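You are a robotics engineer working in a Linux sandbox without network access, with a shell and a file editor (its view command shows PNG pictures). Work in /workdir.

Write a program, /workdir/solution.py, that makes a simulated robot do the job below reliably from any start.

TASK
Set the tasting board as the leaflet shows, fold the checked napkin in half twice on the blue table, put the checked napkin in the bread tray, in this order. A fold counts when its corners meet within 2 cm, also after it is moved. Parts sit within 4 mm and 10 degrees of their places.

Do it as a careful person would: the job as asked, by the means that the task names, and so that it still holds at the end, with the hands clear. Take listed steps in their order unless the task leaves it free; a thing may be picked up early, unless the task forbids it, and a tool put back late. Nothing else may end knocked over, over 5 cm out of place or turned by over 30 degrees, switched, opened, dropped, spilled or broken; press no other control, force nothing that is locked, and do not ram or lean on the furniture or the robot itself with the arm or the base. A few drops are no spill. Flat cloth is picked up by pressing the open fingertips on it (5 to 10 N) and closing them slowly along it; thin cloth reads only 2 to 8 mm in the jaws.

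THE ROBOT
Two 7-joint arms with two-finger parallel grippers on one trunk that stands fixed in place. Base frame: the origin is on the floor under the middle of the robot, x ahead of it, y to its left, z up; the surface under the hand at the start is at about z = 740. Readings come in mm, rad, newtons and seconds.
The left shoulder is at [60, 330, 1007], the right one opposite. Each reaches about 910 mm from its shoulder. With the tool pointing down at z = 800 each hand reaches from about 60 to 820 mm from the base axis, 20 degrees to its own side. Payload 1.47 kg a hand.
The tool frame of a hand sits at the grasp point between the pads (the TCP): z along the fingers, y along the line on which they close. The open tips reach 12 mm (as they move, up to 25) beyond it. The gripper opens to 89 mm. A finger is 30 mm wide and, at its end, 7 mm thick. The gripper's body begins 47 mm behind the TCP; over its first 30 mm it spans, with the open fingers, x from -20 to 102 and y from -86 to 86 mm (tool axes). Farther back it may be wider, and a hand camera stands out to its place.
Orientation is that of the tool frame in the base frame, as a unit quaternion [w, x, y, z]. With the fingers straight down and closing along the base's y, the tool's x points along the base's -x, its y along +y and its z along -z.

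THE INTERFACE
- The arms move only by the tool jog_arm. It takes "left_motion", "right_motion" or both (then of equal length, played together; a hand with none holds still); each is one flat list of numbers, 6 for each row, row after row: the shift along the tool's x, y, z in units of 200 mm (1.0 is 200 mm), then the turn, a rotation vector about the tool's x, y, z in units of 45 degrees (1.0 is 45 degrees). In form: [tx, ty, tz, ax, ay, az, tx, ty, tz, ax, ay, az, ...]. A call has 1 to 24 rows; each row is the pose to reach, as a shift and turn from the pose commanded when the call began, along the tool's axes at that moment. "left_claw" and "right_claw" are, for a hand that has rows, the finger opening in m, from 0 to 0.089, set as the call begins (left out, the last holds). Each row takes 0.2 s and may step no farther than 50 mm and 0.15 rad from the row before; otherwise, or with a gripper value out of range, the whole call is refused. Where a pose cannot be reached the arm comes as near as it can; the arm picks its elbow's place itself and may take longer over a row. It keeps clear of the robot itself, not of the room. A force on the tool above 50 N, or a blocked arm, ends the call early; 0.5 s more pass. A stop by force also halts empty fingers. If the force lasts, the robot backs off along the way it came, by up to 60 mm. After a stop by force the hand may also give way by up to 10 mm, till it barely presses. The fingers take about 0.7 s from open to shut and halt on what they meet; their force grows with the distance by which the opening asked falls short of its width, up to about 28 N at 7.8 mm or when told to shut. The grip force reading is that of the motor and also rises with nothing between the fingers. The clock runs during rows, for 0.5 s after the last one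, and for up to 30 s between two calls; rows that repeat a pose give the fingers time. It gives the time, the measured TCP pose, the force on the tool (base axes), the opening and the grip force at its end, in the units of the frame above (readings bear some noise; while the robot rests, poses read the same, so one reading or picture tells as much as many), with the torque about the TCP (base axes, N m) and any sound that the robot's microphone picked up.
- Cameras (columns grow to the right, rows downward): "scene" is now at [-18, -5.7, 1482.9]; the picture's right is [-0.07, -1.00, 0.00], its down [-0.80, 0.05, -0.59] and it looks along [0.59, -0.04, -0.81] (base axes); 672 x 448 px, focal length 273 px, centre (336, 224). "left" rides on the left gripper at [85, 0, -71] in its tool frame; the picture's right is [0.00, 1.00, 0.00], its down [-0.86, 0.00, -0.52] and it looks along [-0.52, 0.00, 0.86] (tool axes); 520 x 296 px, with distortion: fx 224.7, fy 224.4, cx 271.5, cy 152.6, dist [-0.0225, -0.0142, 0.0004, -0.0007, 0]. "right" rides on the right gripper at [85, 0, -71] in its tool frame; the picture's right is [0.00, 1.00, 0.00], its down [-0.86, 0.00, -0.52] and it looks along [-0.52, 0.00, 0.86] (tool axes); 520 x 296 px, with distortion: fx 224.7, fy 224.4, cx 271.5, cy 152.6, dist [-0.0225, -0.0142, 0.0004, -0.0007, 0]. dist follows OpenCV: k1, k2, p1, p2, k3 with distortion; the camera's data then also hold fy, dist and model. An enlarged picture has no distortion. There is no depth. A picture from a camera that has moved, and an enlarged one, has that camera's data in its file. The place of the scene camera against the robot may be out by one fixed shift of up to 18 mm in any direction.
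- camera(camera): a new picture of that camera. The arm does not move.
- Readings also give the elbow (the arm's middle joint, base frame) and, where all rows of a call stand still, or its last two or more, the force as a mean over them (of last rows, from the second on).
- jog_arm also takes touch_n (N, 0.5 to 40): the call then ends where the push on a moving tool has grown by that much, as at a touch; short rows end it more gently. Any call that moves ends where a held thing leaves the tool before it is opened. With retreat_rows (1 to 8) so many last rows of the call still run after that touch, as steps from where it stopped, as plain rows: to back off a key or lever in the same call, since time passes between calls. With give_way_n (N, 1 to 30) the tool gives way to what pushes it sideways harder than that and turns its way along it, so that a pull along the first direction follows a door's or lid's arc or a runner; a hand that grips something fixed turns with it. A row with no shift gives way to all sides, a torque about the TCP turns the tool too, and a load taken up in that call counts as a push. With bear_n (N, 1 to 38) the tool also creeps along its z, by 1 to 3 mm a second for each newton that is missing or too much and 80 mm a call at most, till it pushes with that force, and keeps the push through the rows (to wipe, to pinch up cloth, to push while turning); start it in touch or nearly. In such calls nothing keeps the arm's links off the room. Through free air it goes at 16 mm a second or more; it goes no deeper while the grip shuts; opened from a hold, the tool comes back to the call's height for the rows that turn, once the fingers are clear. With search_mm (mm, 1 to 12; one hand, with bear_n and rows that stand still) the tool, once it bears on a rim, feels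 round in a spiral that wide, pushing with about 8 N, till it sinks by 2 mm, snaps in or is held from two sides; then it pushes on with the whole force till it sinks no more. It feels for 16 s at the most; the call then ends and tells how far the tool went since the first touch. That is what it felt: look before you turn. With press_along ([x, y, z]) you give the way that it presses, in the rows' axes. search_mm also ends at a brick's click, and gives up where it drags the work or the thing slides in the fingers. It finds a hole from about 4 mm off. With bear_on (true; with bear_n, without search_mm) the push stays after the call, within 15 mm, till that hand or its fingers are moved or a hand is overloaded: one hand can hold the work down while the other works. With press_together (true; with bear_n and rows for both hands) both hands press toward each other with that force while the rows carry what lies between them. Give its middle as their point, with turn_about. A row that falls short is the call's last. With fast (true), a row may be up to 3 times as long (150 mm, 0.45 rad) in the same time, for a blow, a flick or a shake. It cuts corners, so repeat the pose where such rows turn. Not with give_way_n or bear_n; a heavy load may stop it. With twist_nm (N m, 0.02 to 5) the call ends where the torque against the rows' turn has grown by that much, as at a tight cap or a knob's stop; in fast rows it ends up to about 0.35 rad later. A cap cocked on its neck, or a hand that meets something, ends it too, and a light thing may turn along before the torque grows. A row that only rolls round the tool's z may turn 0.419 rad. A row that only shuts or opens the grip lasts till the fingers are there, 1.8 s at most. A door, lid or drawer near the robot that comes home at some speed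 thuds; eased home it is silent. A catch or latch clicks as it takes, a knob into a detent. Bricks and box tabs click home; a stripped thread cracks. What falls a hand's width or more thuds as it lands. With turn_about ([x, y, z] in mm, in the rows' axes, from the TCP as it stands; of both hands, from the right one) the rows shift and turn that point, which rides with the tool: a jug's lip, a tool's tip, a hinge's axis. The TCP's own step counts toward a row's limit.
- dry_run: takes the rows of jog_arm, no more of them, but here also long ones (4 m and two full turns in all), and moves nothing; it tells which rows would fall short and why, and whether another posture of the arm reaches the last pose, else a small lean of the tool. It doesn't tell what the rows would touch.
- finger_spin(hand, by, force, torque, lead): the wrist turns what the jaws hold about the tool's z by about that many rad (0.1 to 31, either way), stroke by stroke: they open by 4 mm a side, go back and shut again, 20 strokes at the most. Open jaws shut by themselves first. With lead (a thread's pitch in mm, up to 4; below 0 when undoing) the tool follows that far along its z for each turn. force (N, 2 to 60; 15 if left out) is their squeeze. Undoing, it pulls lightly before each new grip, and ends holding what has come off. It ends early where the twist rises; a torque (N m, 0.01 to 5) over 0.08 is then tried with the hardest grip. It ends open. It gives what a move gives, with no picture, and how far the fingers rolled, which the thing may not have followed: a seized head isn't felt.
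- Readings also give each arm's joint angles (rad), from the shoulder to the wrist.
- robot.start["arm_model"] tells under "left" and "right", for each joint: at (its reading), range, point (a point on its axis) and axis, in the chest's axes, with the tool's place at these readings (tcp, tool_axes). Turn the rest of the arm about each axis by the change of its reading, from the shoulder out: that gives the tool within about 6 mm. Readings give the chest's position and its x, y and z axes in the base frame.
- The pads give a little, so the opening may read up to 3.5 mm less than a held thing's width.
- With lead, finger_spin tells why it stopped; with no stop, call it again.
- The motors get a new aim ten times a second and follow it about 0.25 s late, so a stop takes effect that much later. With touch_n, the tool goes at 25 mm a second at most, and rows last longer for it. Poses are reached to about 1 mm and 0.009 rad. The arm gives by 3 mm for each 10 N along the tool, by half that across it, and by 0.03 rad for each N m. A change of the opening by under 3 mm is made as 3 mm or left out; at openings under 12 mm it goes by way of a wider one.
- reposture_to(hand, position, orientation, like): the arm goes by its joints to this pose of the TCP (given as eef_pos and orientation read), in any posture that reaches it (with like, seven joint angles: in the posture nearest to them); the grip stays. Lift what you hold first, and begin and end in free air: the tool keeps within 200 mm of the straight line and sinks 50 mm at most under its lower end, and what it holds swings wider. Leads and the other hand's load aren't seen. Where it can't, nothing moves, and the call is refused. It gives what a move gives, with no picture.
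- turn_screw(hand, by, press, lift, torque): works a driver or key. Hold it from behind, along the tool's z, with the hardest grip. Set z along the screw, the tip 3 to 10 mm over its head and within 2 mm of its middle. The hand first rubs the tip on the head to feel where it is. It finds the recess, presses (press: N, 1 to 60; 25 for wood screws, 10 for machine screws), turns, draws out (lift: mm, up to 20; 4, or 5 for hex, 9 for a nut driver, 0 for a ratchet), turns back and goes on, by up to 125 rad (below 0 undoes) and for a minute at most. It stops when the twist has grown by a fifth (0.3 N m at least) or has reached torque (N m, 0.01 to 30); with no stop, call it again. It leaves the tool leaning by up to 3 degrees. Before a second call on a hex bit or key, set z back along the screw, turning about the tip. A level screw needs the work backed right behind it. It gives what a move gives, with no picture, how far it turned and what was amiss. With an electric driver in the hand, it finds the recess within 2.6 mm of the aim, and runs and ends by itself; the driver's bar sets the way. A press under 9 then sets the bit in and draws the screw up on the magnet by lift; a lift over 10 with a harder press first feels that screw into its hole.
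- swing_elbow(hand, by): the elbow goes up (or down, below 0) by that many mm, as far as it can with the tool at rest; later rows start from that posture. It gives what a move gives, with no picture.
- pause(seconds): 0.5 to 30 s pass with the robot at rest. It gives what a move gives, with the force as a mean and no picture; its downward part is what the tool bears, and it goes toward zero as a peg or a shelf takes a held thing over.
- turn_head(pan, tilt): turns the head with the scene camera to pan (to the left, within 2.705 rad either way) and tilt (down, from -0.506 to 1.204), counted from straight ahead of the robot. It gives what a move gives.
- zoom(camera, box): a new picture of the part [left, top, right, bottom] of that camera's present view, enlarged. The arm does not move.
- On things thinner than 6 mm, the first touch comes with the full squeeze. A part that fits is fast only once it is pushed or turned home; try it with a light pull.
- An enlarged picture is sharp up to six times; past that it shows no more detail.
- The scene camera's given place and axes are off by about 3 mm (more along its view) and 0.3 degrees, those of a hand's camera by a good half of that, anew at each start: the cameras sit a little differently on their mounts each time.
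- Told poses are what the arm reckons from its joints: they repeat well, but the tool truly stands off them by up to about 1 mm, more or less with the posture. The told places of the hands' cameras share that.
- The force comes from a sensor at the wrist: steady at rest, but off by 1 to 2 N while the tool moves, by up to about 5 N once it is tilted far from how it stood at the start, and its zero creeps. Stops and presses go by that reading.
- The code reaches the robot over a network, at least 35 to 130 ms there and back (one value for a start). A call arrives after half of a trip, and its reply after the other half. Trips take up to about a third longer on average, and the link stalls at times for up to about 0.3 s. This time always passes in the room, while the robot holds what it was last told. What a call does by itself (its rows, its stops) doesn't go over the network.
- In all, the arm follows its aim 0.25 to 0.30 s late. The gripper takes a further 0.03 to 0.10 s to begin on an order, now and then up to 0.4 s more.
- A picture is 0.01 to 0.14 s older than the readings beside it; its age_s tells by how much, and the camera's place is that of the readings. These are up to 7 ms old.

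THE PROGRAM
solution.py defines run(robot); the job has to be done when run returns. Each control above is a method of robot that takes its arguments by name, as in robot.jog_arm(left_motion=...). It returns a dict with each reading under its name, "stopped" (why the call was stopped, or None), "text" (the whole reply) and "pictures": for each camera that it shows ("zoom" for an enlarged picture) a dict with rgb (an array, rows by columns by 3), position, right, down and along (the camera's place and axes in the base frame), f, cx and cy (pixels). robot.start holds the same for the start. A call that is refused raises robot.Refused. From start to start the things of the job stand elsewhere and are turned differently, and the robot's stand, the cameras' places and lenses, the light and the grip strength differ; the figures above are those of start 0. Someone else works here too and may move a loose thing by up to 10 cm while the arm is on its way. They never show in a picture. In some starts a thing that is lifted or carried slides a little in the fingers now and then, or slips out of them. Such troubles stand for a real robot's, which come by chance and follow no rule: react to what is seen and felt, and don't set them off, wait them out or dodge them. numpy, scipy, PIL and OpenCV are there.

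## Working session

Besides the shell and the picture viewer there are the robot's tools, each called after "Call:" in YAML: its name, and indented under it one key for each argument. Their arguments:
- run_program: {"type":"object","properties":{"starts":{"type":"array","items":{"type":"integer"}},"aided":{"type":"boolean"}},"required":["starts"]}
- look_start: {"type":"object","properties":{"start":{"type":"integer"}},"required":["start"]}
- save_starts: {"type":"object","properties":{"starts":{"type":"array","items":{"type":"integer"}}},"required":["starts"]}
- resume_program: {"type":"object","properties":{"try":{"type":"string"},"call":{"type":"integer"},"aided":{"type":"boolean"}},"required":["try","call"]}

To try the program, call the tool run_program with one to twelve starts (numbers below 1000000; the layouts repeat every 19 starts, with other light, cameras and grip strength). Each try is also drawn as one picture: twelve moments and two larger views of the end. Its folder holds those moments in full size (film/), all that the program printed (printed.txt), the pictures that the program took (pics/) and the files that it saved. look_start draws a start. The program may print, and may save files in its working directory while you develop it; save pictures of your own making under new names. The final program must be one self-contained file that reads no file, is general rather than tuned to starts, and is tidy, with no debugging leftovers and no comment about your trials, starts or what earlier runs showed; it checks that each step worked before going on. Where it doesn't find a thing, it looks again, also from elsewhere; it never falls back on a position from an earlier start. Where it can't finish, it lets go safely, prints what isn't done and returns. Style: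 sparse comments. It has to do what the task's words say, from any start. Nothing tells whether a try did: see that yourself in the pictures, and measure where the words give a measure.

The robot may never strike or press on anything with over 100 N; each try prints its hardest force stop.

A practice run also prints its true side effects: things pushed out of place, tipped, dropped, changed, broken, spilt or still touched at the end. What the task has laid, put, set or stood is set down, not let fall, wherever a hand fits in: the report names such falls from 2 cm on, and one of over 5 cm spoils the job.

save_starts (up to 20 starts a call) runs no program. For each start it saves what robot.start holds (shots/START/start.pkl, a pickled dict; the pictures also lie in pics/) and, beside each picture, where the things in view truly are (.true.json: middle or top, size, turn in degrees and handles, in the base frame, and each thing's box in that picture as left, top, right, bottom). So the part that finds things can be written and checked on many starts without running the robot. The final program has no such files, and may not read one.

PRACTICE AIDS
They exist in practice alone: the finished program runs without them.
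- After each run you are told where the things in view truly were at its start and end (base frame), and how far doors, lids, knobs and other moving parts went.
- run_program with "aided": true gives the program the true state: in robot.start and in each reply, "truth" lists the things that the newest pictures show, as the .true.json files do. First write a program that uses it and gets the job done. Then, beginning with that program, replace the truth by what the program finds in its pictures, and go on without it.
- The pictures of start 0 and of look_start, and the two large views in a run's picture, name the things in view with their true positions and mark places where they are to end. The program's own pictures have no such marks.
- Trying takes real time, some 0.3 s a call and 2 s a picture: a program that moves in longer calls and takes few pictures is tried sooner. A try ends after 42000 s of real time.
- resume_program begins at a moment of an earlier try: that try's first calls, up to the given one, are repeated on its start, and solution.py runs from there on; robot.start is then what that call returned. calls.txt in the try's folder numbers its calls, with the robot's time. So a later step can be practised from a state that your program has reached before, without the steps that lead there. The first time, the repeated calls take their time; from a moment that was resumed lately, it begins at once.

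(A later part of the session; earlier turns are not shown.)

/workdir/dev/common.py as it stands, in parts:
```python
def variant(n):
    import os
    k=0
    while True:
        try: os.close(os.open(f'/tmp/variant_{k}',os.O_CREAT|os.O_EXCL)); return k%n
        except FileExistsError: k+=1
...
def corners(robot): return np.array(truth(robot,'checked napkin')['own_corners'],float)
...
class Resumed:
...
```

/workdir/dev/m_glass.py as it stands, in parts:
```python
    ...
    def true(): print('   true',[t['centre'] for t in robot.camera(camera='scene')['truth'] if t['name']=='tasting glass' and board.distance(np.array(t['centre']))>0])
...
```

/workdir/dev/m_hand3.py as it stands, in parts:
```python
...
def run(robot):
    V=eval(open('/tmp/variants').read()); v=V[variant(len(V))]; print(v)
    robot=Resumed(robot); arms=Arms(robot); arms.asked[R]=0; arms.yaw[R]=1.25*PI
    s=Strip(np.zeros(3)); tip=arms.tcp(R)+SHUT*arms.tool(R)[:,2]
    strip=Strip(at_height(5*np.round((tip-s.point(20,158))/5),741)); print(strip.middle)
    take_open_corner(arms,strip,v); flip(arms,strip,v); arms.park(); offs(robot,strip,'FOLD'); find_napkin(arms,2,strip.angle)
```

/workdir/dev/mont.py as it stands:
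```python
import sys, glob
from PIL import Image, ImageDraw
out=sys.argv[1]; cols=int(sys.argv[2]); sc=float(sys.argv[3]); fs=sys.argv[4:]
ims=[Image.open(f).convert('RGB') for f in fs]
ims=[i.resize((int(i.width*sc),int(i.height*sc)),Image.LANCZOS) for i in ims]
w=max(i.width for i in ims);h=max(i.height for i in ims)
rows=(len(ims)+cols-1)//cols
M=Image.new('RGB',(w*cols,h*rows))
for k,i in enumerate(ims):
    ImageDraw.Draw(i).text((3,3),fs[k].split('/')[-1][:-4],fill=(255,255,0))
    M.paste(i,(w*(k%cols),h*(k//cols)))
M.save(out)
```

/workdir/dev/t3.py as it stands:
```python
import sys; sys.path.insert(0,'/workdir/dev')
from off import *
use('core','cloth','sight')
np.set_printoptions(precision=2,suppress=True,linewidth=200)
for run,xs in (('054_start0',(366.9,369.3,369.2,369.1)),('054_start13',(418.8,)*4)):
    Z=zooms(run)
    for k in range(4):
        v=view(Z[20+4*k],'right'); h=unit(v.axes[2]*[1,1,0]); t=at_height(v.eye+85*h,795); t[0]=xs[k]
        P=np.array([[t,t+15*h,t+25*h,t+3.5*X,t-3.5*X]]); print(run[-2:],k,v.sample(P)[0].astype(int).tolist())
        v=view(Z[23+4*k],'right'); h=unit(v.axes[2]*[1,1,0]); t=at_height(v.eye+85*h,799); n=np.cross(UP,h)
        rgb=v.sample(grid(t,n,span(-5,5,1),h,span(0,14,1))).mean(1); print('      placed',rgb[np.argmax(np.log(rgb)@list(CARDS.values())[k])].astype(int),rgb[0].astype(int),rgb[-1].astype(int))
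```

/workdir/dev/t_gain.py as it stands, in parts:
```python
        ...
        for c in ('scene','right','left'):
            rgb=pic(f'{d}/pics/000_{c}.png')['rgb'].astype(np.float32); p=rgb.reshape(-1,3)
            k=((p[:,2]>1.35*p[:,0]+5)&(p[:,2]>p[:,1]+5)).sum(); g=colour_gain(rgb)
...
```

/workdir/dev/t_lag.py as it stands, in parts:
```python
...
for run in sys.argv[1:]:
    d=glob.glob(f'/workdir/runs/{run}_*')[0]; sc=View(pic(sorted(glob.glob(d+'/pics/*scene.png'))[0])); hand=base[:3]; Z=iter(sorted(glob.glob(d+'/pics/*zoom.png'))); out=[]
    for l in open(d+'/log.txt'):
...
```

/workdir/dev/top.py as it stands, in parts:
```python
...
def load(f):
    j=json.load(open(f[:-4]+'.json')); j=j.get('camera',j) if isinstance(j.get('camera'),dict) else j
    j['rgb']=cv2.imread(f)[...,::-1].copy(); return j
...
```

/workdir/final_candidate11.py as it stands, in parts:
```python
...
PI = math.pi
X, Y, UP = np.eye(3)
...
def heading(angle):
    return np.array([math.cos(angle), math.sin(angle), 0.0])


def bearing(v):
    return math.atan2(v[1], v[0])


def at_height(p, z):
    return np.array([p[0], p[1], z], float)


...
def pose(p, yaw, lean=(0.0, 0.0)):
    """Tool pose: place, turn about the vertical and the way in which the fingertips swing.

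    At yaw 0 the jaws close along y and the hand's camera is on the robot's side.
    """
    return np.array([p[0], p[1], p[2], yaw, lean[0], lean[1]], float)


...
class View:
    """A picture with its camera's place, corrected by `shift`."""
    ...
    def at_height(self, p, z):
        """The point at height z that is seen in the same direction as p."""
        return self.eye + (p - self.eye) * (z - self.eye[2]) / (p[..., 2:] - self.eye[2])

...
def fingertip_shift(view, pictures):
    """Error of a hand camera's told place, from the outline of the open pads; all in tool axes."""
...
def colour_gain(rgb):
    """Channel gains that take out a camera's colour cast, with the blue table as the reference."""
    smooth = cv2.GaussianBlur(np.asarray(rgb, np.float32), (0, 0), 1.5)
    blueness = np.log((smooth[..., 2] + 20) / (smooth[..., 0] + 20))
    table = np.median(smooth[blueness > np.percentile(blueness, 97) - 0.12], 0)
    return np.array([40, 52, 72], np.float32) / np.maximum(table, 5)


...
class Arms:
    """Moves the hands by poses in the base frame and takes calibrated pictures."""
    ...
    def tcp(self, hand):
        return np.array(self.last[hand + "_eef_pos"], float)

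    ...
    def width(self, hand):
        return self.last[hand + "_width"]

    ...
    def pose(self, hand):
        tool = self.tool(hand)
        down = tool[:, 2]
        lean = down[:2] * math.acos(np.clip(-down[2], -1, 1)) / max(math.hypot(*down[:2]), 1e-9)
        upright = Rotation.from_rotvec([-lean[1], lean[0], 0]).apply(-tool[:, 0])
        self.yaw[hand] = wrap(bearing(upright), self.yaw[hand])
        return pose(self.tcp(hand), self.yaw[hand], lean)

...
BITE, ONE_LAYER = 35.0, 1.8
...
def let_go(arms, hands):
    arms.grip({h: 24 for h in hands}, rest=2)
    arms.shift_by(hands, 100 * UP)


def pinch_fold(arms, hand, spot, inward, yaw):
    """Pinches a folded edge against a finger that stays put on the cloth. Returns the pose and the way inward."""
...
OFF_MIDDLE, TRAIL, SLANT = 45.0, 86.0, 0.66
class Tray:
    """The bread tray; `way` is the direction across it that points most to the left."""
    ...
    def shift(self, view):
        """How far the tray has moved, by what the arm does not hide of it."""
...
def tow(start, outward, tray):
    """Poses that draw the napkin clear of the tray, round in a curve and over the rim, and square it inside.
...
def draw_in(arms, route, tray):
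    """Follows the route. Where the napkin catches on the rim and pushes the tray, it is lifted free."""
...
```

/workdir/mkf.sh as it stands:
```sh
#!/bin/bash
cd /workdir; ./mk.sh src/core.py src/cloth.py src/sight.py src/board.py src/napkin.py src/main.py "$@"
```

View /workdir/runs/224_start321/film.png

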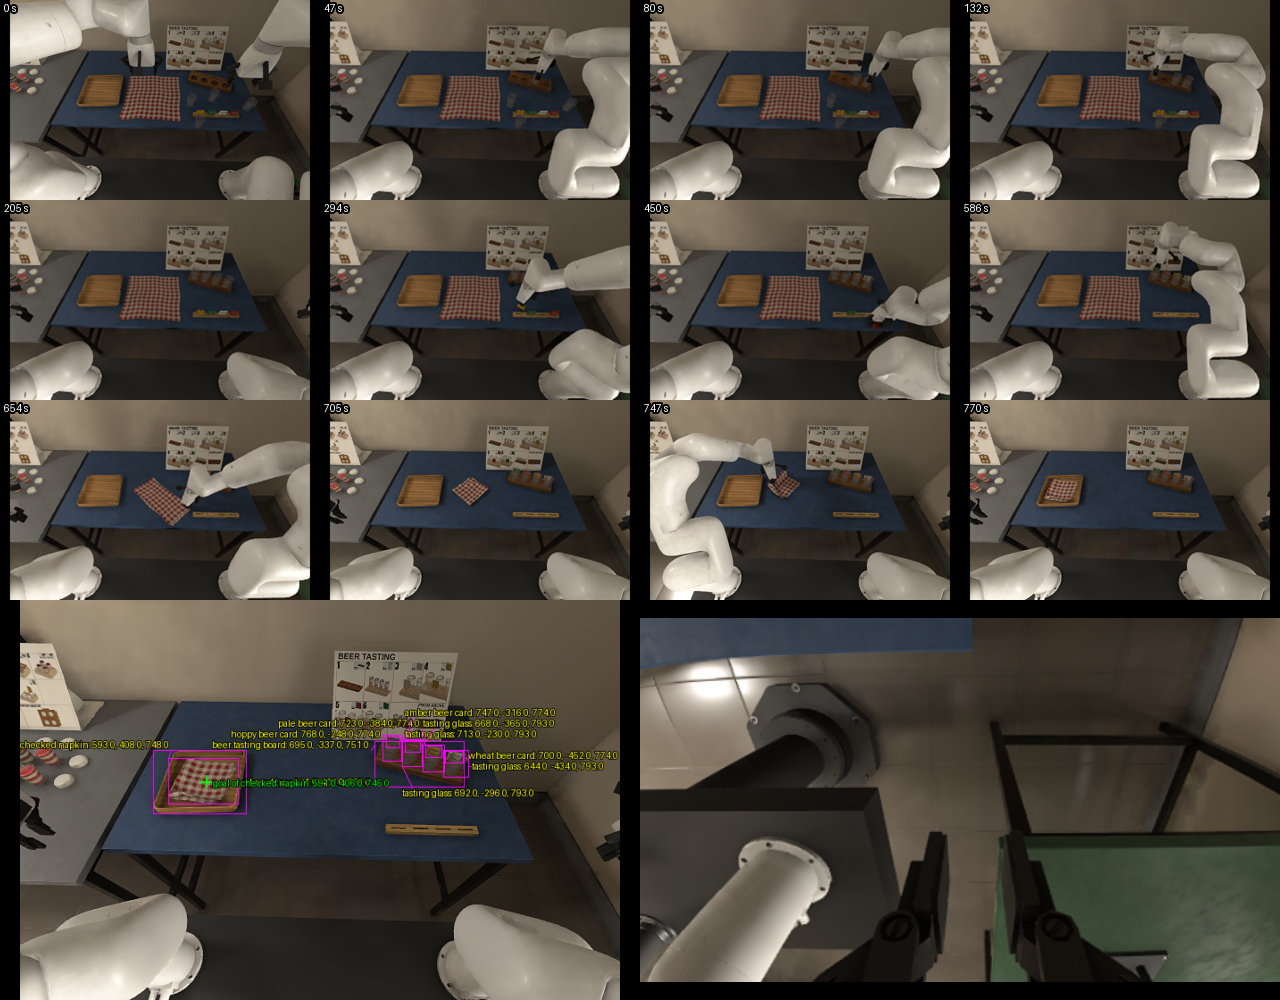

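```bash
cd /workdir && cat > /tmp/offs.py <<'E'
import numpy as np,json,glob,sys
tray={}
for d in glob.glob('shots/*'):
    n=int(d.split('/')[1])
    for f in glob.glob(d+'/**/*scene*.true.json',recursive=True):
        j=json.load(open(f)); j=j if isinstance(j,list) else j.get('things',j)
        for t in j:
            if t['name']=='bread tray': tray[n%19]=t['yaw']
for f in sys.argv[1:]:
    A=[]
    for n,(b,a,G,K,C) in eval(open(f).read()).items():
        C=np.array(C,float); t=np.radians(tray[n%19]-20); al=np.array([np.cos(t),np.sin(t)]); ac=np.array([al[1],-al[0]])
        D=(C[:3,:2]-C[3,:2])@np.c_[al,ac]; A.append(D.T.ravel())
        print(n,n%19,round(tray[n%19]),'along C0,C1,C2',D[:,0].round().astype(int),'across',D[:,1].round().astype(int),round(max(np.linalg.norm(p-q) for p in C for q in C),1))
    print('mean',np.mean(A,0).round(1),'median',np.median(A,0).round(1),'sd',np.std(A,0).round(1))
E
python /tmp/offs.py /tmp/r213.txt /tmp/r216.txt /tmp/r224.txt
```

```text
287 2 -116 along C0,C1,C2 [11  5  2] across [-4  3  1] 12.1
288 3 -77 along C0,C1,C2 [13  7 -3] across [ 0 -2 -4] 18.1
289 4 -75 along C0,C1,C2 [10  6 -2] across [-2  2  0] 13.0
290 5 -102 along C0,C1,C2 [ 9  4 -1] across [1 2 1] 11.7
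291 6 -83 along C0,C1,C2 [ 6  2 -2] across [-2  3  3] 10.3
292 7 -105 along C0,C1,C2 [ 9  4 -2] across [-4  2 -1] 12.3
293 8 -87 along C0,C1,C2 [11  7  0] across [-1  4  2] 13.9
294 9 -82 along C0,C1,C2 [11  8 -1] across [-3  3  2] 13.7
295 10 -110 along C0,C1,C2 [ 8  3 -4] across [-3  1  0] 13.5
296 11 -78 along C0,C1,C2 [13  7 -4] across [ 0  0 -1] 18.5
297 12 -92 along C0,C1,C2 [11  2 -1] across [-3  1 -2] 12.9
298 13 -103 along C0,C1,C2 [10  3  0] across [-3  4  1] 11.9
mean [10.1  4.8 -1.5 -2.   2.1  0.2] median [10.3  4.5 -1.4 -2.6  2.4  0.5] sd [2.  2.2 1.7 1.7 1.7 1.8]
299 14 -97 along C0,C1,C2 [ 9  4 -4] across [-1  2  1] 14.9
300 15 -84 along C0,C1,C2 [8 4 0] across [-2  4  3] 11.2
301 16 -107 along C0,C1,C2 [12 12  4] across [-3  5  0] 13.2
302 17 -87 along C0,C1,C2 [22 24 19] across [ 8 13 11] 26.9
303 18 -93 along C0,C1,C2 [8 6 0] across [-1  4  2] 10.3
304 0 -98 along C0,C1,C2 [ 11  -2 -10] across [ 0 -1 -5] 22.1
305 1 -92 along C0,C1,C2 [11  2 -2] across [ 0 -3 -3] 15.3
306 2 -116 along C0,C1,C2 [13 10 -4] across [-7 -4 -4] 19.9
307 3 -77 along C0,C1,C2 [12  6  4] across [-1  4  2] 12.0
308 4 -75 along C0,C1,C2 [11  7 -1] across [-1  4  3] 14.2
309 5 -102 along C0,C1,C2 [10  6 -1] across [-1  2  1] 11.9
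310 6 -83 along C0,C1,C2 [15 13  1] across [ -3  -7 -10] 17.1
mean [11.8  7.7  0.4 -1.1  1.9  0. ] median [11.1  6.  -0.5 -1.4  3.1  0.7] sd [3.7 6.2 6.6 3.2 5.  5.1]
311 7 -105 along C0,C1,C2 [ 8  2 -5] across [-1 -1 -4] 14.0
312 8 -87 along C0,C1,C2 [10  6 -3] across [1 6 1] 14.5
313 9 -82 along C0,C1,C2 [11  7  0] across [0 1 0] 12.7
314 10 -110 along C0,C1,C2 [13  7 -7] across [-2 -2 -5] 20.2
315 11 -78 along C0,C1,C2 [12 13 -3] across [-5 -1 -5] 17.2
316 12 -92 along C0,C1,C2 [12  7  1] across [-3  6  4] 13.6
317 13 -103 along C0,C1,C2 [ 9  3 -3] across [ 0 -3 -5] 13.4
318 14 -97 along C0,C1,C2 [9 3 0] across [0 3 1] 11.0
319 15 -84 along C0,C1,C2 [ 8  2 -3] across [2 4 2] 12.6
320 16 -107 along C0,C1,C2 [10  5 -1] across [-2  1  0] 12.7
321 17 -87 along C0,C1,C2 [11 11 -4] across [-4 -3 -6] 16.4
322 18 -93 along C0,C1,C2 [10  3  2] across [-2  2  0] 10.2
mean [10.2  5.7 -2.  -1.3  1.1 -1.4] median [ 9.9  5.5 -2.7 -1.2  1.4 -0.1] sd [1.6 3.4 2.6 2.  3.1 3.1]
```

```bash
cd /workdir && cat /tmp/t3.py; cat dev/foldpics.py
```

```text
from off import *
use('core','cloth','sight')
from multiprocessing import Pool
S={287:12,288:18,289:13,290:12,291:10,292:12,293:14,294:14,295:14,296:18.5,297:13,298:12,299:15,300:11,301:13,302:27,303:10,304:22,305:15,306:20,307:12,308:14,309:12,310:17,221:'w10',237:'w10',180:'w10 18.5',181:'w10',218:19.9}
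def one(d):
  try:
    Ls=sorted(glob.glob(d+'/pics/*left.png')); f0=Ls[0]
    v=view(f0,'left'); T=tool_of(v); v.eye=np.array([85.,0,-71]); v.axes=v.axes@T
    sh,share=fingertip_shift(v,[view(f,'left').rgb for f in Ls[:2]])
    v=view(Ls[-1],'left'); Rm=tool_of(v); tcp=v.eye-Rm@[85,0,-71]; v.eye=v.eye+Rm@sh
    cam=unit(at_height(Rm[:,0],0)); inward=unit(at_height(Rm[:,1],0)); spot=at_height(tcp,CLOTH+6)
    c=Cloth(v,spot,200,0.5); e=[c.edge(spot+s*cam,-inward,30) for s in(-5,55)]
    turn=wrap(bearing(e[1]-e[0])-bearing(cam)); inward=heading(bearing(inward)+turn); cam2=heading(bearing(cam)+turn); p=e[0]+5*cam
    ph=[(c.check_line(p+u*inward,inward,1)[0]-p)@inward for u in(52,82)]
    cre=[-(c.edge(p+u*inward-45*cam2,-cam2,30)-p)@cam2 for u in(15,60,120)]
    ac=[(c.check_line(p+u*inward+20*cam2,cam2,1)[0]-p)@cam2%30 for u in(20,80,130)]
    n=int(d.split('start')[1])
    return f"{n} {str(S.get(n,'')):8s} dir {math.degrees(bearing(inward)):.1f} ph {np.round(ph,1)} crease {np.round(cre,0)} acr {np.round(ac,1)} reach {apart(tcp,SHOULDERS['left']):.0f}"
  except Exception as x: return d+repr(x)
ds=[d for r in('204','195','213','216') for d in sorted(glob.glob(f'/workdir/runs/{r}_start*'))]+['/workdir/runs/'+r for r in('187_start221','187_start237','157_start180','157_start181','184_start218')]
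print('\n'.join(Pool(4).map(one,ds)))
import sys,glob,subprocess
fs=[]
for run in sys.argv[1:]:
    Z=sorted(glob.glob(f'/workdir/runs/{run}/pics/*zoom.png')); fs+=[Z[-4],Z[-3],Z[-1]]
subprocess.run(['python','/workdir/dev/mont.py','/tmp/m.png','3','0.7']+fs)
```

```bash
cd /workdir && sed -i "s/221:'w10'/311:'14r',312:14.5,313:13,314:'20r',315:'17r',316:14,317:'13r',318:11,319:13,320:13,321:'16r',322:10,221:'w10'/; s/('204','195','213','216')/('195','204','213','216','224')/" /tmp/t3.py && time PYTHONPATH=dev:$PYTHONPATH python /tmp/t3.py
```

```text
262          dir 51.4 ph [65.8 93.2] crease [58. 54. 53.] acr [13.3 13.4 12.2] reach 630
263          dir 49.7 ph [65.9 93.3] crease [58. 50. 50.] acr [14.9 16.  15.6] reach 627
264          dir 47.7 ph [65.  92.8] crease [58. 53. 50.] acr [13.8 15.7 16.9] reach 622
265          dir 54.7 ph [61.3 86.4] crease [59. 57. 55.] acr [16.6  9.7  7.5] reach 633
266          dir 47.8 ph [65.5 93.4] crease [59. 53. 50.] acr [12.8 13.3 12.6] reach 625
267          dir 52.3 ph [66.4 93.6] crease [55. 49. 46.] acr [17.2 16.4 14.3] reach 562
268          dir 50.9 ph [64.8 93.6] crease [52. 43. 44.] acr [18.6 19.2 17.7] reach 630
269          dir 50.8 ph [64.6 93. ] crease [55. 50. 46.] acr [15.  15.7 15.3] reach 630
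270          dir 47.8 ph [37.2 94.8] crease [56. 48. 49.] acr [16.1 17.2 17.3] reach 623
271          dir 50.8 ph [62.6 89.8] crease [55. 49. 49.] acr [18.  15.8 14.3] reach 628
/workdir/runs/195_start272Failed("the napkin's edge is not where it was")
273          dir 49.6 ph [65.6 92.9] crease [59. 47. 50.] acr [13.9 14.5 12.8] reach 627
274          dir 52.6 ph [63.1 89.6] crease [55. 49. 47.] acr [16.7 14.9 14.6] reach 633
275          dir 52.9 ph [64.6 92.5] crease [59. 49. 52.] acr [13.8 12.9 10.4] reach 606
/workdir/runs/204_start276Failed("the napkin's edge is not where it was")
277          dir 51.4 ph [64.  89.8] crease [64. 54. 54.] acr [14.5 10.6  7.7] reach 625
278          dir 47.5 ph [66.3 94. ] crease [59. 51. 49.] acr [12.8 14.2 14.3] reach 621
279          dir 51.2 ph [37.4 95.4] crease [55. 52. 51.] acr [14.1 13.9 12.3] reach 607
280          dir 53.1 ph [64.5 92.4] crease [62. 55. 46.] acr [15.3 11.8 10.3] reach 589
281          dir 53.2 ph [66.1 93.4] crease [56. 48. 46.] acr [16.6 16.3 14.9] reach 633
282          dir 52.8 ph [64.5 91.8] crease [57. 52. 52.] acr [15.7 14.4 13. ] reach 635
283          dir 54.7 ph [66.2 96.2] crease [61. 63. 59.] acr [14.   9.1  9.3] reach 640
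284          dir 47.8 ph [64.8 93.5] crease [53. 48. 46.] acr [17.6 18.3 18.5] reach 624
285          dir 48.7 ph [64.7 92. ] crease [59. 54. 51.] acr [12.8 13.3 13.3] reach 624
/workdir/runs/213_start287Failed("the napkin's edge is not where it was")
288 18       dir 47.4 ph [37.5 96.3] crease [55. 48. 45.] acr [17.  18.6 17.8] reach 626
289 13       dir 50.5 ph [65.6 94.3] crease [55. 46. 47.] acr [16.4 16.5 15.2] reach 629
/workdir/runs/213_start290Failed("the napkin's edge is not where it was")
291 10       dir 49.7 ph [65.3 92.3] crease [67. 57. 58.] acr [7.  5.8 5.2] reach 620
292 12       dir 53.7 ph [62.9 90. ] crease [56. 52. 47.] acr [17.  13.9 12.7] reach 634
293 14       dir 51.8 ph [66.8 95.6] crease [57. 57. 46.] acr [15.1 14.4 13. ] reach 633
294 14       dir 49.8 ph [66.3 95.1] crease [57. 51. 48.] acr [14.4 13.8 13. ] reach 602
295 14       dir 50.5 ph [62.3 90.6] crease [57. 49. 47.] acr [15.9 13.2 10.9] reach 630
296 18.5     dir 48.1 ph [66.8 95.2] crease [59. 54. 49.] acr [12.5 13.3 13.3] reach 624
297 13       dir 53.0 ph [62.4 89. ] crease [59. 53. 49.] acr [16.1 12.5 10.5] reach 632
298 12       dir 48.6 ph [66.4 95.2] crease [55. 49. 45.] acr [15.1 15.5 14.1] reach 606
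299 15       dir 52.8 ph [65.  92.2] crease [56. 50. 49.] acr [15.9 15.8 14.4] reach 588
300 11       dir 48.8 ph [65.4 94. ] crease [54. 50. 44.] acr [16.8 16.7 14.7] reach 628
301 13       dir 50.6 ph [38.4 67.5] crease [55. 49. 44.] acr [16.5 15.8 14.3] reach 632
302 27       dir 52.1 ph [65.4 92. ] crease [66. 58. 54.] acr [11.6  7.9  5. ] reach 621
303 10       dir 49.0 ph [66.3 94.6] crease [54. 51. 45.] acr [15.8 15.4 14.2] reach 626
304 22       dir 50.3 ph [63.8 92. ] crease [54. 51. 47.] acr [14.8 14.9 14.6] reach 629
305 15       dir 48.7 ph [66.9 67.5] crease [57. 52. 47.] acr [14.6 14.7 15.4] reach 555
306 20       dir 49.9 ph [67. 95.] crease [57. 46. 47.] acr [15.3 15.1 13.6] reach 630
307 12       dir 52.4 ph [63.5 92.6] crease [54. 48. 46.] acr [19.5 16.4 14.2] reach 634
308 14       dir 50.0 ph [63.8 91.6] crease [56. 47. 46.] acr [14.9 14.6 13.6] reach 628
309 12       dir 47.6 ph [66.9 95.5] crease [57. 52. 46.] acr [13.9 14.1 13.7] reach 621
310 17       dir 48.8 ph [38.2 96.6] crease [60. 49. 49.] acr [13.6 13.4 12. ] reach 625
311 14r      dir 53.5 ph [62.3 89.1] crease [62. 55. 55.] acr [12.9  9.7  9.1] reach 630
312 14.5     dir 51.1 ph [64.8 92.7] crease [55. 51. 50.] acr [16.6 16.5 16.7] reach 630
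313 13       dir 48.8 ph [37.4 95.5] crease [55. 46. 46.] acr [16.4 16.6 14.8] reach 601
314 20r      dir 48.4 ph [66.5 94.5] crease [56. 49. 48.] acr [15.7 16.7 16.3] reach 623
315 17r      dir 49.7 ph [38.5 67.4] crease [61. 52. 50.] acr [12.8 12.1 10.4] reach 629
316 14       dir 54.9 ph [63.3 91.1] crease [59. 50. 51.] acr [15.9 10.3  7.2] reach 633
317 13r      dir 50.4 ph [66.2 93.5] crease [54. 47. 47.] acr [18.2 19.6 20.2] reach 616
318 11       dir 48.8 ph [38.1 67.9] crease [56. 51. 46.] acr [15.2 14.5 16.7] reach 582
319 13       dir 50.0 ph [64.6 92.1] crease [57. 53. 51.] acr [15.5 14.3 12.9] reach 627
320 13       dir 52.6 ph [66.5 94.1] crease [56. 48. 49.] acr [16.4 16.5 16.1] reach 629
321 16r      dir 48.9 ph [38.4 96. ] crease [58. 51. 49.] acr [15.3 15.6 12.9] reach 626
322 10       dir 53.5 ph [65.7 92.8] crease [52. 53. 48.] acr [16.7 16.5 15. ] reach 636
221 w10      dir 51.3 ph [38.7 95.8] crease [54. 55. 52.] acr [14.6 13.2 11.2] reach 624
237 w10      dir 51.8 ph [39.4 96.5] crease [60. 52. 50.] acr [13.3 12.2 10. ] reach 605
180 w10 18.5 dir 51.7 ph [66.4 94.8] crease [57. 48. 49.] acr [14.4 13.  11.6] reach 600
181 w10      dir 49.0 ph [66.6 94.1] crease [56. 48. 47.] acr [15.2 16.2 14.9] reach 626
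218 19.9     dir 50.3 ph [37.5 95.4] crease [57. 47. 51.] acr [15.1 15.7 14.1] reach 601
real	0m13.196s
user	0m20.619s
sys	0m1.891s
```

```bash
cd /workdir && cat dev/m_carry.py; cat dev/m_carry2.py; cat dev/common.py; for s in 314 315 321; do echo == $s; tail -42 runs/224_start$s/calls.txt | grep -v jog_arm | tr '\n' ';'; done
```

```text
def spread(robot,tag,a):
    C=corners(robot)[[1,2,0,3]]; d=heading(a); c=np.cross(d,UP); I=lambda v:np.round(v).astype(int).tolist(); D=C[:3]-C[3]
    print(tag,f"{I(D@d)}{I(D@c)}".replace(' ',''),'=',round(max(np.linalg.norm(p-q) for p in C for q in C)),end=' ')
_ch=check_hold
def check_hold(arms,hands):
    print(*[arms.width(h) for h in hands],end=' ')
    if list(hands)==[L]: arms.look(L); spread(arms.robot,'',arms.pose(L)[3]+PI/2)
    _ch(arms,hands)
def run(robot):
    robot=Logged(Resumed(robot)); arms=Arms(robot)
    t=truth(robot,'bread tray'); arms.shift['scene']=at_height(np.array(t.get('top') or t['centre'])-Tray(arms.look('scene')).centre,0)
    arms.move({L:pose([400,250,900],1.5*PI)},{L:89},rest=2); arms.calibrate_hand(L); arms.park([L],{L:1.5*PI})
    a=find_napkin(arms,2,PI/4).frame(PI/4)[1]; spread(robot,'FOLD',a); print()
    put_in_tray(arms,a); n=find_napkin(arms,2); m,b,s=n.frame(-PI/2); spread(robot,'TRAY',b)


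def spread(robot,tag,a):
    C=corners(robot)[[1,2,0,3]]; d=heading(a); c=np.cross(d,UP); I=lambda v:np.round(v).astype(int).tolist(); D=C[:3]-C[3]
    print(tag,f"{I(D@d)}{I(D@c)}".replace(' ',''),'=',round(max(np.linalg.norm(p-q) for p in C for q in C)),end=' ')
_ch=check_hold
def check_hold(arms,hands):
    print(*[arms.width(h) for h in hands],end=' ')
    if list(hands)==[L]: arms.look(L); spread(arms.robot,'',arms.pose(L)[3]+PI/2)
    _ch(arms,hands)
def run(robot):
    robot=Logged(Resumed(robot)); arms=Arms(robot)
    t=truth(robot,'bread tray'); arms.shift['scene']=at_height(np.array(t.get('top') or t['centre'])-Tray(arms.look('scene')).centre,0)
    arms.move({L:pose([400,250,900],1.5*PI)},{L:89},rest=2); arms.calibrate_hand(L); arms.park([L],{L:1.5*PI})
    a=find_napkin(arms,2,PI/4).frame(PI/4)[1]; spread(robot,'FOLD',a); print()
    put_in_tray(arms,a); n=find_napkin(arms,2); m,b,s=n.frame(-PI/2); spread(robot,'TRAY',b)
_tow=tow; MODE=variant(2); N=[0]
def tow(start,outward,tray):
    r=_tow(start,outward,tray); N[0]+=1
    if N[0]>1: return r
    if MODE==0: return [pose(at_height(P,min(P[2],start[2]+32)),P[3]) if tray.distance(P[:3])>-15 else P for P in r]
    t=Tray.__new__(Tray); t.__dict__.update(tray.__dict__); t.centre=t.centre-65*t.way
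    return _tow(start,outward,t)


def variant(n):
    import os
    k=0
    while True:
        try: os.close(os.open(f'/tmp/variant_{k}',os.O_CREAT|os.O_EXCL)); return k%n
        except FileExistsError: k+=1
def truth(robot,name):
    for t in robot.camera(camera='scene')['truth']:
        if t['name']==name: return t
def corners(robot): return np.array(truth(robot,'checked napkin')['own_corners'],float)
def report(robot,tag,d,c):
    C=corners(robot); m=C.mean(0); I=lambda v:np.round(v).astype(int).tolist()
    print(tag,'d',I((C-m)@d),'c',I((C-m)@c),'z',I(C[:,2]-741),'SPREAD',round(max(np.linalg.norm(p-q) for p in C for q in C))); return C
def local(robot,tag,S,d,c):
    C=corners(robot)-S; print(tag,[[int(round(p@d+180)),int(round(p@c+90)),int(p[2])] for p in C]); return C
def tips(p,yaw,lean=(0,0),opening=0):
    P=pose(p,yaw,lean); return shifted(P,-axes(P)[:,2]*tip_reach(opening))
class Resumed:
    def __init__(s, robot):
        s.r = robot; pics = {c: robot.camera(camera=c)['pictures'][c] for c in ('scene', 'left', 'right')}
        s.start = dict(robot.pause(seconds=0.5), pictures=pics)
    def __getattr__(s, k): return getattr(s.r, k)
== 314
338 452.5 s reposture_to;339 453.9 s reposture_to;340 454.0 s camera;341 454.1 s zoom;343 458.6 s reposture_to;344 458.7 s camera;345 459.0 s camera;346 459.1 s zoom;348 464.2 s camera;368 498.8 s camera;370 502.8 s camera;376 521.5 s reposture_to;377 521.5 s camera;378 522.0 s camera;379 522.1 s zoom;== 315
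354 479.2 s reposture_to;355 480.4 s reposture_to;356 480.4 s camera;357 480.6 s zoom;359 485.2 s reposture_to;360 485.4 s camera;361 485.8 s camera;362 485.9 s zoom;364 491.4 s camera;384 527.3 s camera;386 531.5 s camera;392 549.4 s reposture_to;393 549.5 s camera;394 550.0 s camera;395 550.2 s zoom;== 321
475 698.5 s reposture_to;476 699.8 s reposture_to;477 700.0 s camera;478 700.1 s zoom;480 704.8 s reposture_to;481 704.9 s camera;482 705.4 s camera;483 705.6 s zoom;485 710.8 s camera;505 746.6 s camera;507 750.8 s camera;513 769.6 s reposture_to;514 769.7 s camera;515 770.2 s camera;516 770.4 s zoom;
```

```bash
cd /workdir && cat dev/off.py; sed -n '/^class View/,$p' src/core.py | sed -n '1,25p'; sed -n '/^class Arms/,/def holds/p;/    def look/,$p' src/core.py; cat src/cloth.py
```

```text
import sys,json,glob,math,numpy as np,cv2
sys.path.insert(0,'/workdir/dev')
def use(*fs):
    g=sys._getframe(1).f_globals
    for f in fs: exec(compile(open(f'/workdir/src/{f}.py').read(),f,'exec'),g)
    globals().update({k:v for k,v in g.items() if k[0]!='_'})
def pic(f):
    j=json.load(open(f[:-4]+'.json')); j['rgb']=cv2.imread(f)[...,::-1].copy(); return j
def zooms(run): return sorted(glob.glob(f'/workdir/runs/{run}/pics/*zoom.png'))
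def view(f,cam,shift=0.0):
    v=View(pic(f),shift); v.rgb*=colour_gain(pic(f.rsplit('/',1)[0]+f'/000_{cam}.png')['rgb']); return v
def show(ims,cols=None,name='m'):
    ims=[np.clip(i,0,255).astype(np.uint8) for i in ims]; ims=[np.dstack([i]*3) if i.ndim==2 else i for i in ims]
    cols=cols or len(ims); h=max(i.shape[0] for i in ims); w=max(i.shape[1] for i in ims); M=np.zeros((h*-(-len(ims)//cols),w*cols,3),np.uint8)
    for k,i in enumerate(ims): M[h*(k//cols):h*(k//cols)+i.shape[0],w*(k%cols):w*(k%cols)+i.shape[1]]=i
    cv2.imwrite(f'/workdir/pics/{name}.png',M[...,::-1])
MOUNT=np.array([[0,1,0],[-0.857,0,-0.516],[-0.516,0,0.857]])
def tool_of(v): 
    u,_,w=np.linalg.svd(v.axes.T@MOUNT); return u@w
def hand_view(f,shift):
    v=view(f,'right'); R=tool_of(v); tcp=v.eye-R@[85,0,-71]; v.eye=v.eye+R@shift; return v,tcp,R
def mosaics(run):
    Z=[f for f in zooms(run) if pic(f)['position'][2]>1400]; out=[]; i=0
    while i+3<len(Z):
        P=[pic(f) for f in Z[i:i+4]]
        if len({p['f'] for p in P})==1 and abs(P[0]['cx']-P[1]['cx']-672)<3:
            v=View(dict(P[0],rgb=np.vstack([np.hstack([P[0]['rgb'],P[1]['rgb']]),np.hstack([P[2]['rgb'],P[3]['rgb']])]))); v.rgb*=colour_gain(pic(f'/workdir/runs/{run}/pics/000_scene.png')['rgb']); v.name=Z[i][-12:-9]; out.append(v); i+=4
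        else: i+=1
    return out
class Fake:
    def __init__(s,v): s.v=v
    def park(s,*a,**k): pass
    def look(s,*a,**k): return s.v
    def find(s,f,h,y,v=None): return f(v or s.v)
def call_pics(run):
    """call number -> picture file"""
    out={}; Z=iter(sorted(f for f in glob.glob(f'/workdir/runs/{run}/pics/*.png') if '/000_' not in f))
    for l in open(f'/workdir/runs/{run}/log.txt'):
        w=l.split()
        if w[1] in('zoom','camera'): out[int(w[0])]=(next(Z),w[2])
    return out
def draw_board(v,b,col=(0,255,0),im=None,sc=1):
    im=np.ascontiguousarray(np.clip(cv2.resize(v.rgb,None,fx=sc,fy=sc),0,255).astype(np.uint8)) if im is None else im
    P=[w+23.5*heading(a) for w in b.wells for a in span(0,6.2,.3)]+[s+u*b.along for s in b.slots for u in(-23,0,23)]
    P+=[b.centre+u*b.along+s*54*b.front for u in span(-148,148,18.5) for s in(-1,1)]+[b.centre+s*148*b.along+u*b.front for u in span(-54,54,12) for s in(-1,1)]
    for p in v.project(np.array(P)): cv2.circle(im,tuple(int(x) for x in np.clip(p*sc,-99,9999)),1,col,-1)
    return im
def cal(run,hand='right',n=9):
    C=call_pics(run); f0=f'/workdir/runs/{run}/pics/000_{hand}.png'; v=view(f0,hand); T=tool_of(v); v.eye=np.array([85.,0,-71]); v.axes=v.axes@T
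    fs=[f0]+[f for f,w in C.values() if ('calibrate' in w or 'middle_line' in w) and f.endswith(hand+'.png')][:2 if hand=='right' else 1]
    return fingertip_shift(v,[view(f,hand).rgb for f in fs[:n]])
class View:
    """A picture with its camera's place, corrected by `shift`."""

    def __init__(self, picture, shift=0.0, camera=None):
        self.camera = camera
        self.rgb = np.asarray(picture["rgb"], np.float32)
        self.eye = np.array(picture["position"], float) + shift
        self.axes = np.array([picture[k] for k in ("right", "down", "along")], float)
        self.focus = np.array([picture["f"], picture.get("fy") or picture["f"]], float)
        self.centre = np.array([picture["cx"], picture["cy"]], float)
        self.dist = picture.get("dist")

    def project(self, points):
        d = (np.asarray(points, float) - self.eye) @ self.axes.T
        x, y = np.moveaxis(d[..., :2] / np.maximum(d[..., 2:], 1e-3), -1, 0)
        if self.dist is not None:
            k1, k2, p1, p2, k3 = self.dist
            r2 = np.minimum(x * x + y * y, 2.5)
            k = 1 + r2 * (k1 + r2 * (k2 + r2 * k3))
            x, y = (x * k + 2 * p1 * x * y + p2 * (r2 + 2 * x * x),
                    y * k + p1 * (r2 + 2 * y * y) + 2 * p2 * x * y)
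        return np.stack([x, y], -1) * self.focus + self.centre

    def at_height(self, p, z):
        """The point at height z that is seen in the same direction as p."""
class Arms:
    """Moves the hands by poses in the base frame and takes calibrated pictures."""

    def __init__(self, robot):
        self.robot = robot
        self.last = robot.start
        self.yaw = {h: PI + s * self.last[h + "_joint angles"][6] for h, s in zip(HANDS, (1, -1))}
        self.lens = {c: self.last["pictures"][c] for c in HANDS + ("scene",)}
        self.gain = {c: colour_gain(p["rgb"]) for c, p in self.lens.items()}
        self.shift = {c: np.zeros(3) for c in self.lens}
        self.asked = {h: self.width(h) for h in HANDS}
        self.mount, self.open_jaws, self.sightings = {}, {}, []
        for h in HANDS:
            view, tool = View(self.lens[h]), self.tool(h)
            self.mount[h] = ((view.eye - self.tcp(h)) @ tool, view.axes @ tool)
            self.open_jaws[h] = [view.rgb]

    def tcp(self, hand):
        return np.array(self.last[hand + "_eef_pos"], float)

    def tool(self, hand):
        w, x, y, z = self.last[hand + "_orientation"]
        return Rotation.from_quat([x, y, z, w]).as_matrix()

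    def width(self, hand):
        return self.last[hand + "_width"]

    def holds(self, hand):
    def look(self, camera, around=None, radius=0.0, tiles=1):
        """A picture; if `around` is given, enlarged to what lies within `radius` of those points."""
        guess = View(self.lens[camera], self.shift[camera])
        if camera in HANDS:
            place, turn = self.mount[camera]
            guess.eye = self.tcp(camera) + self.tool(camera) @ (place + self.shift[camera])
            guess.axes = turn @ self.tool(camera).T
        if around is None:
            picture = self.robot.camera(camera=camera)["pictures"][camera]
        else:
            square = np.reshape(around, (-1, 1, 3)) + radius * np.array([X + Y, X - Y, Y - X, -X - Y])
            size = np.array(guess.rgb.shape[1::-1])
            uv = np.clip(guess.project(square).reshape(-1, 2), 0, size)
            share = np.clip((np.ptp(uv, axis=0) / size).max(), 1 / 6, 1) / tiles
            grain = math.gcd(*size) if tiles > 1 else size[0]
            tile = np.round(size * math.ceil(share * grain) / grain)
            first = np.clip((uv.min(0) + uv.max(0) - tile * tiles) // 2, 0, size - tile * tiles)
            boxes = [[np.r_[first + tile * [i, j], first + tile * [i + 1, j + 1]].astype(int).tolist()
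                      for i in range(tiles)] for j in range(tiles)]
            parts = [[self.robot.zoom(camera=camera, box=b)["pictures"]["zoom"] for b in row] for row in boxes]
            picture = dict(parts[0][0], rgb=np.vstack([np.hstack([p["rgb"] for p in row]) for row in parts]))
        shift = self.tool(camera) @ self.shift[camera] if camera in HANDS else self.shift[camera]
        view = View(picture, shift, camera)
        view.rgb *= self.gain[camera]
        return view

    def find(self, finder, hand, ys, view=None):
        """What `finder` makes of the scene camera's picture or, failing that, of the hand's from high up at `ys`."""
        try:
            return finder(view or self.look("scene"))
        except Failed:
            for y in ys:
                self.move({hand: pose([500, y + 150, 1130], 1.5 * PI)}, {hand: OPEN}, rest=2)
                try:
                    with contextlib.suppress(Failed):
                        return finder(self.look(hand))
                finally:
                    self.park([hand])
            raise

    def calibrate_hand(self, hand):
        """Ties a hand's camera to its fingertips, by this and all earlier pictures of the wide open jaws."""
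        self.open_jaws[hand].append(self.look(hand).rgb)
        view = View(self.lens[hand])
        view.eye, view.axes = self.mount[hand]
        shift, share = fingertip_shift(view, self.open_jaws[hand])
        if share > 0.4:
            self.shift[hand] = shift

    def calibrate_scene(self, view, seen, true):
        """Corrects the scene camera's place by all the points that a hand's camera has measured too."""
        if view.camera != "scene":
            return
        self.sightings += [(np.eye(3) - np.outer(*[unit(s - view.eye)] * 2), t) for s, t in zip(seen, true)]
        A = np.vstack([across for across, _ in self.sightings] + [0.03 * np.eye(3)])
        b = np.concatenate([across @ (p - view.eye) for across, p in self.sightings] + [np.zeros(3)])
        self.shift["scene"] = view.eye + robust_solve(A, b, 1.5)[0] - self.lens["scene"]["position"]


# ---------------------------------------------------------------- seeing the napkin

NAPKIN, CHECK = 360.0, 15.0
CLOTH = TABLE + 1


def largest(mask):
    labels, count = ndimage.label(mask)
    return labels == 1 + np.argmax(np.bincount(labels.ravel())[1:]) if count else mask


class Cloth:
    """The napkin's outline and checks as a picture shows them around a point."""

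    def __init__(self, view, near, radius, step=1.0):
        self.view, self.origin, self.radius, self.step = view, np.array(near, float), radius, step
        steps = span(-radius, radius, step)
        points = grid(self.origin, X, steps, Y, steps)
        r, g, b = channels(cv2.GaussianBlur(view.sample(points), (0, 0), 0.8))
        red = ndimage.binary_opening((r > 1.65 * g) & (g < 1.4 * b) & (r > 25), np.ones((int(4 / step),) * 2))
        near_red = ndimage.distance_transform_edt(~red) * step < 25 if red.any() else red
        mask = near_red & (r > 0.88 * b) & ((g < 1.33 * b) | (r > 2 * g)) & ((r > 1.3 * g) | (r > 60))
        mask = ndimage.binary_opening(mask & view.sees(points), np.ones((int(3 / step),) * 2))
        self.mask = ndimage.binary_fill_holes(largest(ndimage.binary_closing(mask, np.ones((3, 3)))))
        self.points = points[self.mask]
        self.area = len(self.points) * step ** 2

    def frame(self, turn=0.0):
        """Middle, turn (the one nearest to `turn`) and size of the rectangle round the outline."""
        angle = wrap(math.radians(cv2.minAreaRect(self.points[:, :2].astype(np.float32))[2]), turn, PI / 2)
        ahead, left = heading(angle), heading(angle + PI / 2)
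        uv = (self.points - self.origin) @ np.array([ahead, left]).T
        middle = (uv.min(0) + uv.max(0)) / 2
        return self.origin + middle[0] * ahead + middle[1] * left, angle, np.ptp(uv, axis=0)

    def corner(self, outward):
        if not self.area:
            raise Failed("the napkin is not where it was")
        return self.points[np.argmax(self.points @ outward)] + 0.5 * self.step * unit(outward)

    def covers(self, points):
        index = ((points - self.origin)[..., :2] + self.radius) / self.step
        return ndimage.map_coordinates(self.mask.astype(np.float32), np.moveaxis(index, -1, 0), order=1) > 0.5

    def edge(self, p, outward, reach=25.0):
        """Where the outline crosses the line through p, within `reach` of it."""
        steps = span(-reach, reach, self.step / 2)
        inside = self.covers(p + steps[:, None] * outward)
        if not inside.any() or inside[-1]:
            raise Failed("the napkin's edge is not where it was")
        return p + steps[np.flatnonzero(inside)[-1]] * outward

    def check_line(self, p, along, sign=None):
        """The border between two checks nearest to p, and its sign: +1 where red follows white."""
        steps = span(-2.2 * CHECK, 2.2 * CHECK, 0.5)
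        r, g, _ = channels(self.view.sample(grid(p, along, steps, np.cross(UP, along), span(-10, 10, 0.5))))
        redness, window = np.log(r / g).mean(1), np.hanning(len(steps))
        wave = np.sum(window * (redness - np.average(redness, weights=window)) * np.exp(-1j * PI * steps / CHECK))
        rising = -np.angle(wave) * CHECK / PI - CHECK / 2
        offsets = {1: wrap(rising, 0, 2 * CHECK), -1: wrap(rising + CHECK, 0, 2 * CHECK)}
        sign = sign or min(offsets, key=lambda s: abs(offsets[s]))
        return p + offsets[sign] * along, sign


def find_napkin(arms, folds, turn=0.0):
    """The napkin, which has to have the size that so many folds give it."""
    def outline(view):
        napkin = Cloth(view, [520, 100, CLOTH + 4 * folds], 600, 2.0)
        if napkin.area < 8000:
            raise Failed("the napkin is not in sight")
        middle, _, size = napkin.frame()
        radius = np.linalg.norm(size) / 2 + 10
        napkin = Cloth(arms.look(view.camera, middle, radius), middle, radius + 20)
        wanted = NAPKIN / np.array([[1, 1], [1, 2], [2, 2]][folds])
        if np.abs(napkin.frame(turn)[2] - 1.03 * wanted).max() > 25 or napkin.area < 0.8 * wanted.prod():
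            raise Failed(f"the napkin does not lie {('open', 'folded once', 'folded twice')[folds]}")
        return napkin

    return arms.find(outline, L, [60, 430])
```

```bash
cd /workdir && cat > dev/m_bite.py <<'E'


import glob,json
def spread(robot,tag,a):
    C=corners(robot); d=heading(a); c=np.cross(d,UP); I=lambda v:np.round(v).astype(int).tolist(); D=C[:3]-C[3]
    print(tag,f"{I(D@d)}{I(D@c)}".replace(' ',''),'=',round(max(np.linalg.norm(p-q) for p in C for q in C),1),end='; ')
_ch=check_hold
def check_hold(arms,hands):
    spread(arms.robot,f'w{arms.width(L)}',arms.pose(L)[3]+PI/2); _ch(arms,hands)
def pic(f):
    j=json.load(open(f[:-4]+'.json')); j['rgb']=cv2.imread(f)[...,::-1].copy(); return j
def run(robot):
    global BITE,OFF_MIDDLE
    V=eval(open('/tmp/variants').read()); V=V[variant(len(V))]; print(V); BITE=V['bite']; d=f"/workdir/runs/{V['run']}/pics/"
    robot=Resumed(robot); arms=Arms(robot); arms.yaw[L]=1.75*PI
    for c in ('scene',L): arms.gain[c]=colour_gain(pic(d+f'000_{c}.png')['rgb'])
    v=View(arms.lens[L]); v.eye,v.axes=arms.mount[L]
    arms.shift[L]=fingertip_shift(v,[pic(f)['rgb']*arms.gain[L].astype(np.float32) for f in sorted(glob.glob(d+'*left.png'))[:2]])[0]
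    last=sorted(glob.glob(d+'*left.png'))[-1]; f=[f for f in sorted(glob.glob(d+'*scene.png')) if f<last][-1]
    def sv():
        v=View(pic(f),arms.shift['scene'],'scene'); v.rgb*=arms.gain['scene']; return v
    arms.shift['scene']=at_height(np.r_[V['tray'],0]-Tray(sv()).centre,0); tray=Tray(sv())
    yaw=arms.pose(L)[3]; angle=yaw-1.5*PI; spread(robot,'FOLD',angle)
    base,inward=pinch_fold(arms,L,arms.tcp(L),heading(angle),yaw)
    draw_in(arms,tow(base,bearing(inward)+PI,tray),tray); print('w',arms.width(L),end=' '); angle+=arms.pose(L)[3]-base[3]
    let_go(arms,[L]); spread(robot,'TRAY',bearing(tray.way)-PI-0.35)
E
./mkf.sh dev/common.py dev/m_bite.py; rm -f /tmp/variant_*; echo "[dict(run='224_start314',tray=(477,481),bite=b) for b in (35,38.5)]" > /tmp/variants
```

```text
(no output)
```

Call:
resume_program:
  try: "224_start314"
  call: 347
  aided: true

```text
start 314: the program ran to its end; ended at 518 s after 36 calls; force stops 0; side effects: none; picture: runs/225_start314/film.png
truly, at the start (base frame, mm): beer tasting board middle [666.0, -297.0, 751.0], turned -101.0 degrees; tasting glass middle [515.0, -176.0, 784.0], turned 23.0 degrees; wheat beer card middle [370.0, -308.0, 770.0], turned -90.0 degrees; tasting glass middle [321.0, -152.0, 784.0], turned -11.0 degrees; pale beer card middle [370.0, -175.0, 770.0], turned -90.0 degrees; tasting glass middle [496.0, -290.0, 784.0], turned -99.0 degrees; amber beer card middle [370.0, -374.0, 770.0], turned -90.0 degrees; tasting glass middle [429.0, -403.0, 784.0], turned 141.0 degrees; hoppy beer card middle [370.0, -242.0, 770.0], turned -90.0 degrees; checked napkin middle [547.0, 102.0, 740.0], its own corners [[366.0, 293.0, 741.0], [360.0, -70.0, 741.0], [719.0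, -83.0, 741.0], [725.0, 281.0, 741.0]], 100% lying open; blue table top [645.0, 70.0, 740.0], turned -90.0 degrees; bread tray top [477.0, 481.0, 745.0], turned -110.0 degrees
truly, at the end (base frame, mm): beer tasting board middle [666.0, -297.0, 751.0], turned -101.0 degrees; tasting glass middle [702.0, -194.0, 793.0], turned 23.0 degrees; wheat beer card middle [645.0, -183.0, 774.0], turned -100.0 degrees; tasting glass middle [689.0, -264.0, 793.0], turned -56.0 degrees; pale beer card middle [631.0, -255.0, 774.0], turned -101.0 degrees; tasting glass middle [676.0, -336.0, 793.0], turned -98.0 degrees; amber beer card middle [618.0, -326.0, 774.0], turned -101.0 degrees; tasting glass middle [662.0, -405.0, 793.0], turned 141.0 degrees; hoppy beer card middle [605.0, -395.0, 774.0], turned -101.0 degrees; checked napkin middle [477.0, 479.0, 748.0], its own corners [[501.0, 357.0, 747.0], [506.0, 358.0, 747.0], [512.0, 363.0, 752.0], [508.0, 368.0, 746.0]], 27% lying open; blue table top [645.0, 70.0, 740.0], turned -90.0 degrees; bread tray top [477.0, 481.0, 745.0], turned -110.0 degrees; bread tray middle [477.0, 481.0, 755.0], turned -110.0 degrees; domed lid middle [530.0, 935.0, 748.0], turned -90.0 degrees; domed lid middle [620.0, 935.0, 748.0], turned -90.0 degrees
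{'run': '224_start314', 'tray': (477, 481), 'bite': 35}
FOLD [12,8,6][-4,-6,-10] = 13.4; w11.2 [12,8,6][-4,-6,-10] = 12.9; w11.2 [12,8,6][-5,-8,-10] = 13.2; w 10.8 TRAY [13,9,1][-2,-5,-6] = 13.5;
```

Call:
resume_program:
  try: "224_start314"
  call: 347
  aided: true

```text
start 314: the program ran to its end; ended at 521 s after 38 calls; force stops 0; side effects: none; picture: runs/226_start314/film.png
truly, at the start (base frame, mm): beer tasting board middle [666.0, -297.0, 751.0], turned -101.0 degrees; tasting glass middle [515.0, -176.0, 784.0], turned 23.0 degrees; wheat beer card middle [370.0, -308.0, 770.0], turned -90.0 degrees; tasting glass middle [321.0, -152.0, 784.0], turned -11.0 degrees; pale beer card middle [370.0, -175.0, 770.0], turned -90.0 degrees; tasting glass middle [496.0, -290.0, 784.0], turned -99.0 degrees; amber beer card middle [370.0, -374.0, 770.0], turned -90.0 degrees; tasting glass middle [429.0, -403.0, 784.0], turned 141.0 degrees; hoppy beer card middle [370.0, -242.0, 770.0], turned -90.0 degrees; checked napkin middle [547.0, 102.0, 740.0], its own corners [[366.0, 293.0, 741.0], [360.0, -70.0, 741.0], [719.0, -83.0, 741.0], [725.0, 281.0, 741.0]], 100% lying open; blue table top [645.0, 70.0, 740.0], turned -90.0 degrees; bread tray top [477.0, 481.0, 745.0], turned -110.0 degrees
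truly, at the end (base frame, mm): beer tasting board middle [666.0, -297.0, 751.0], turned -101.0 degrees; tasting glass middle [702.0, -194.0, 793.0], turned 23.0 degrees; wheat beer card middle [645.0, -183.0, 774.0], turned -100.0 degrees; tasting glass middle [689.0, -264.0, 793.0], turned -56.0 degrees; pale beer card middle [631.0, -255.0, 774.0], turned -101.0 degrees; tasting glass middle [676.0, -336.0, 793.0], turned -98.0 degrees; amber beer card middle [618.0, -326.0, 774.0], turned -101.0 degrees; tasting glass middle [662.0, -405.0, 793.0], turned 141.0 degrees; hoppy beer card middle [605.0, -395.0, 774.0], turned -101.0 degrees; checked napkin middle [474.0, 489.0, 749.0], its own corners [[478.0, 364.0, 747.0], [488.0, 370.0, 748.0], [490.0, 370.0, 752.0], [485.0, 370.0, 746.0]], 26% lying open; blue table top [645.0, 70.0, 740.0], turned -90.0 degrees; bread tray top [477.0, 481.0, 745.0], turned -110.0 degrees; bread tray middle [477.0, 481.0, 755.0], turned -110.0 degrees; domed lid middle [530.0, 935.0, 748.0], turned -90.0 degrees; domed lid middle [620.0, 935.0, 748.0], turned -90.0 degrees
{'run': '224_start314', 'tray': (477, 481), 'bite': 38.5}
FOLD [12,8,6][-4,-6,-10] = 13.4; w2.8 [12,9,7][-4,-7,-9] = 12.2; w2.8 [13,8,6][-3,-5,-7] = 13.1; w 2.8 TRAY [9,-2,-3][2,-2,-4] = 14.3;
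```

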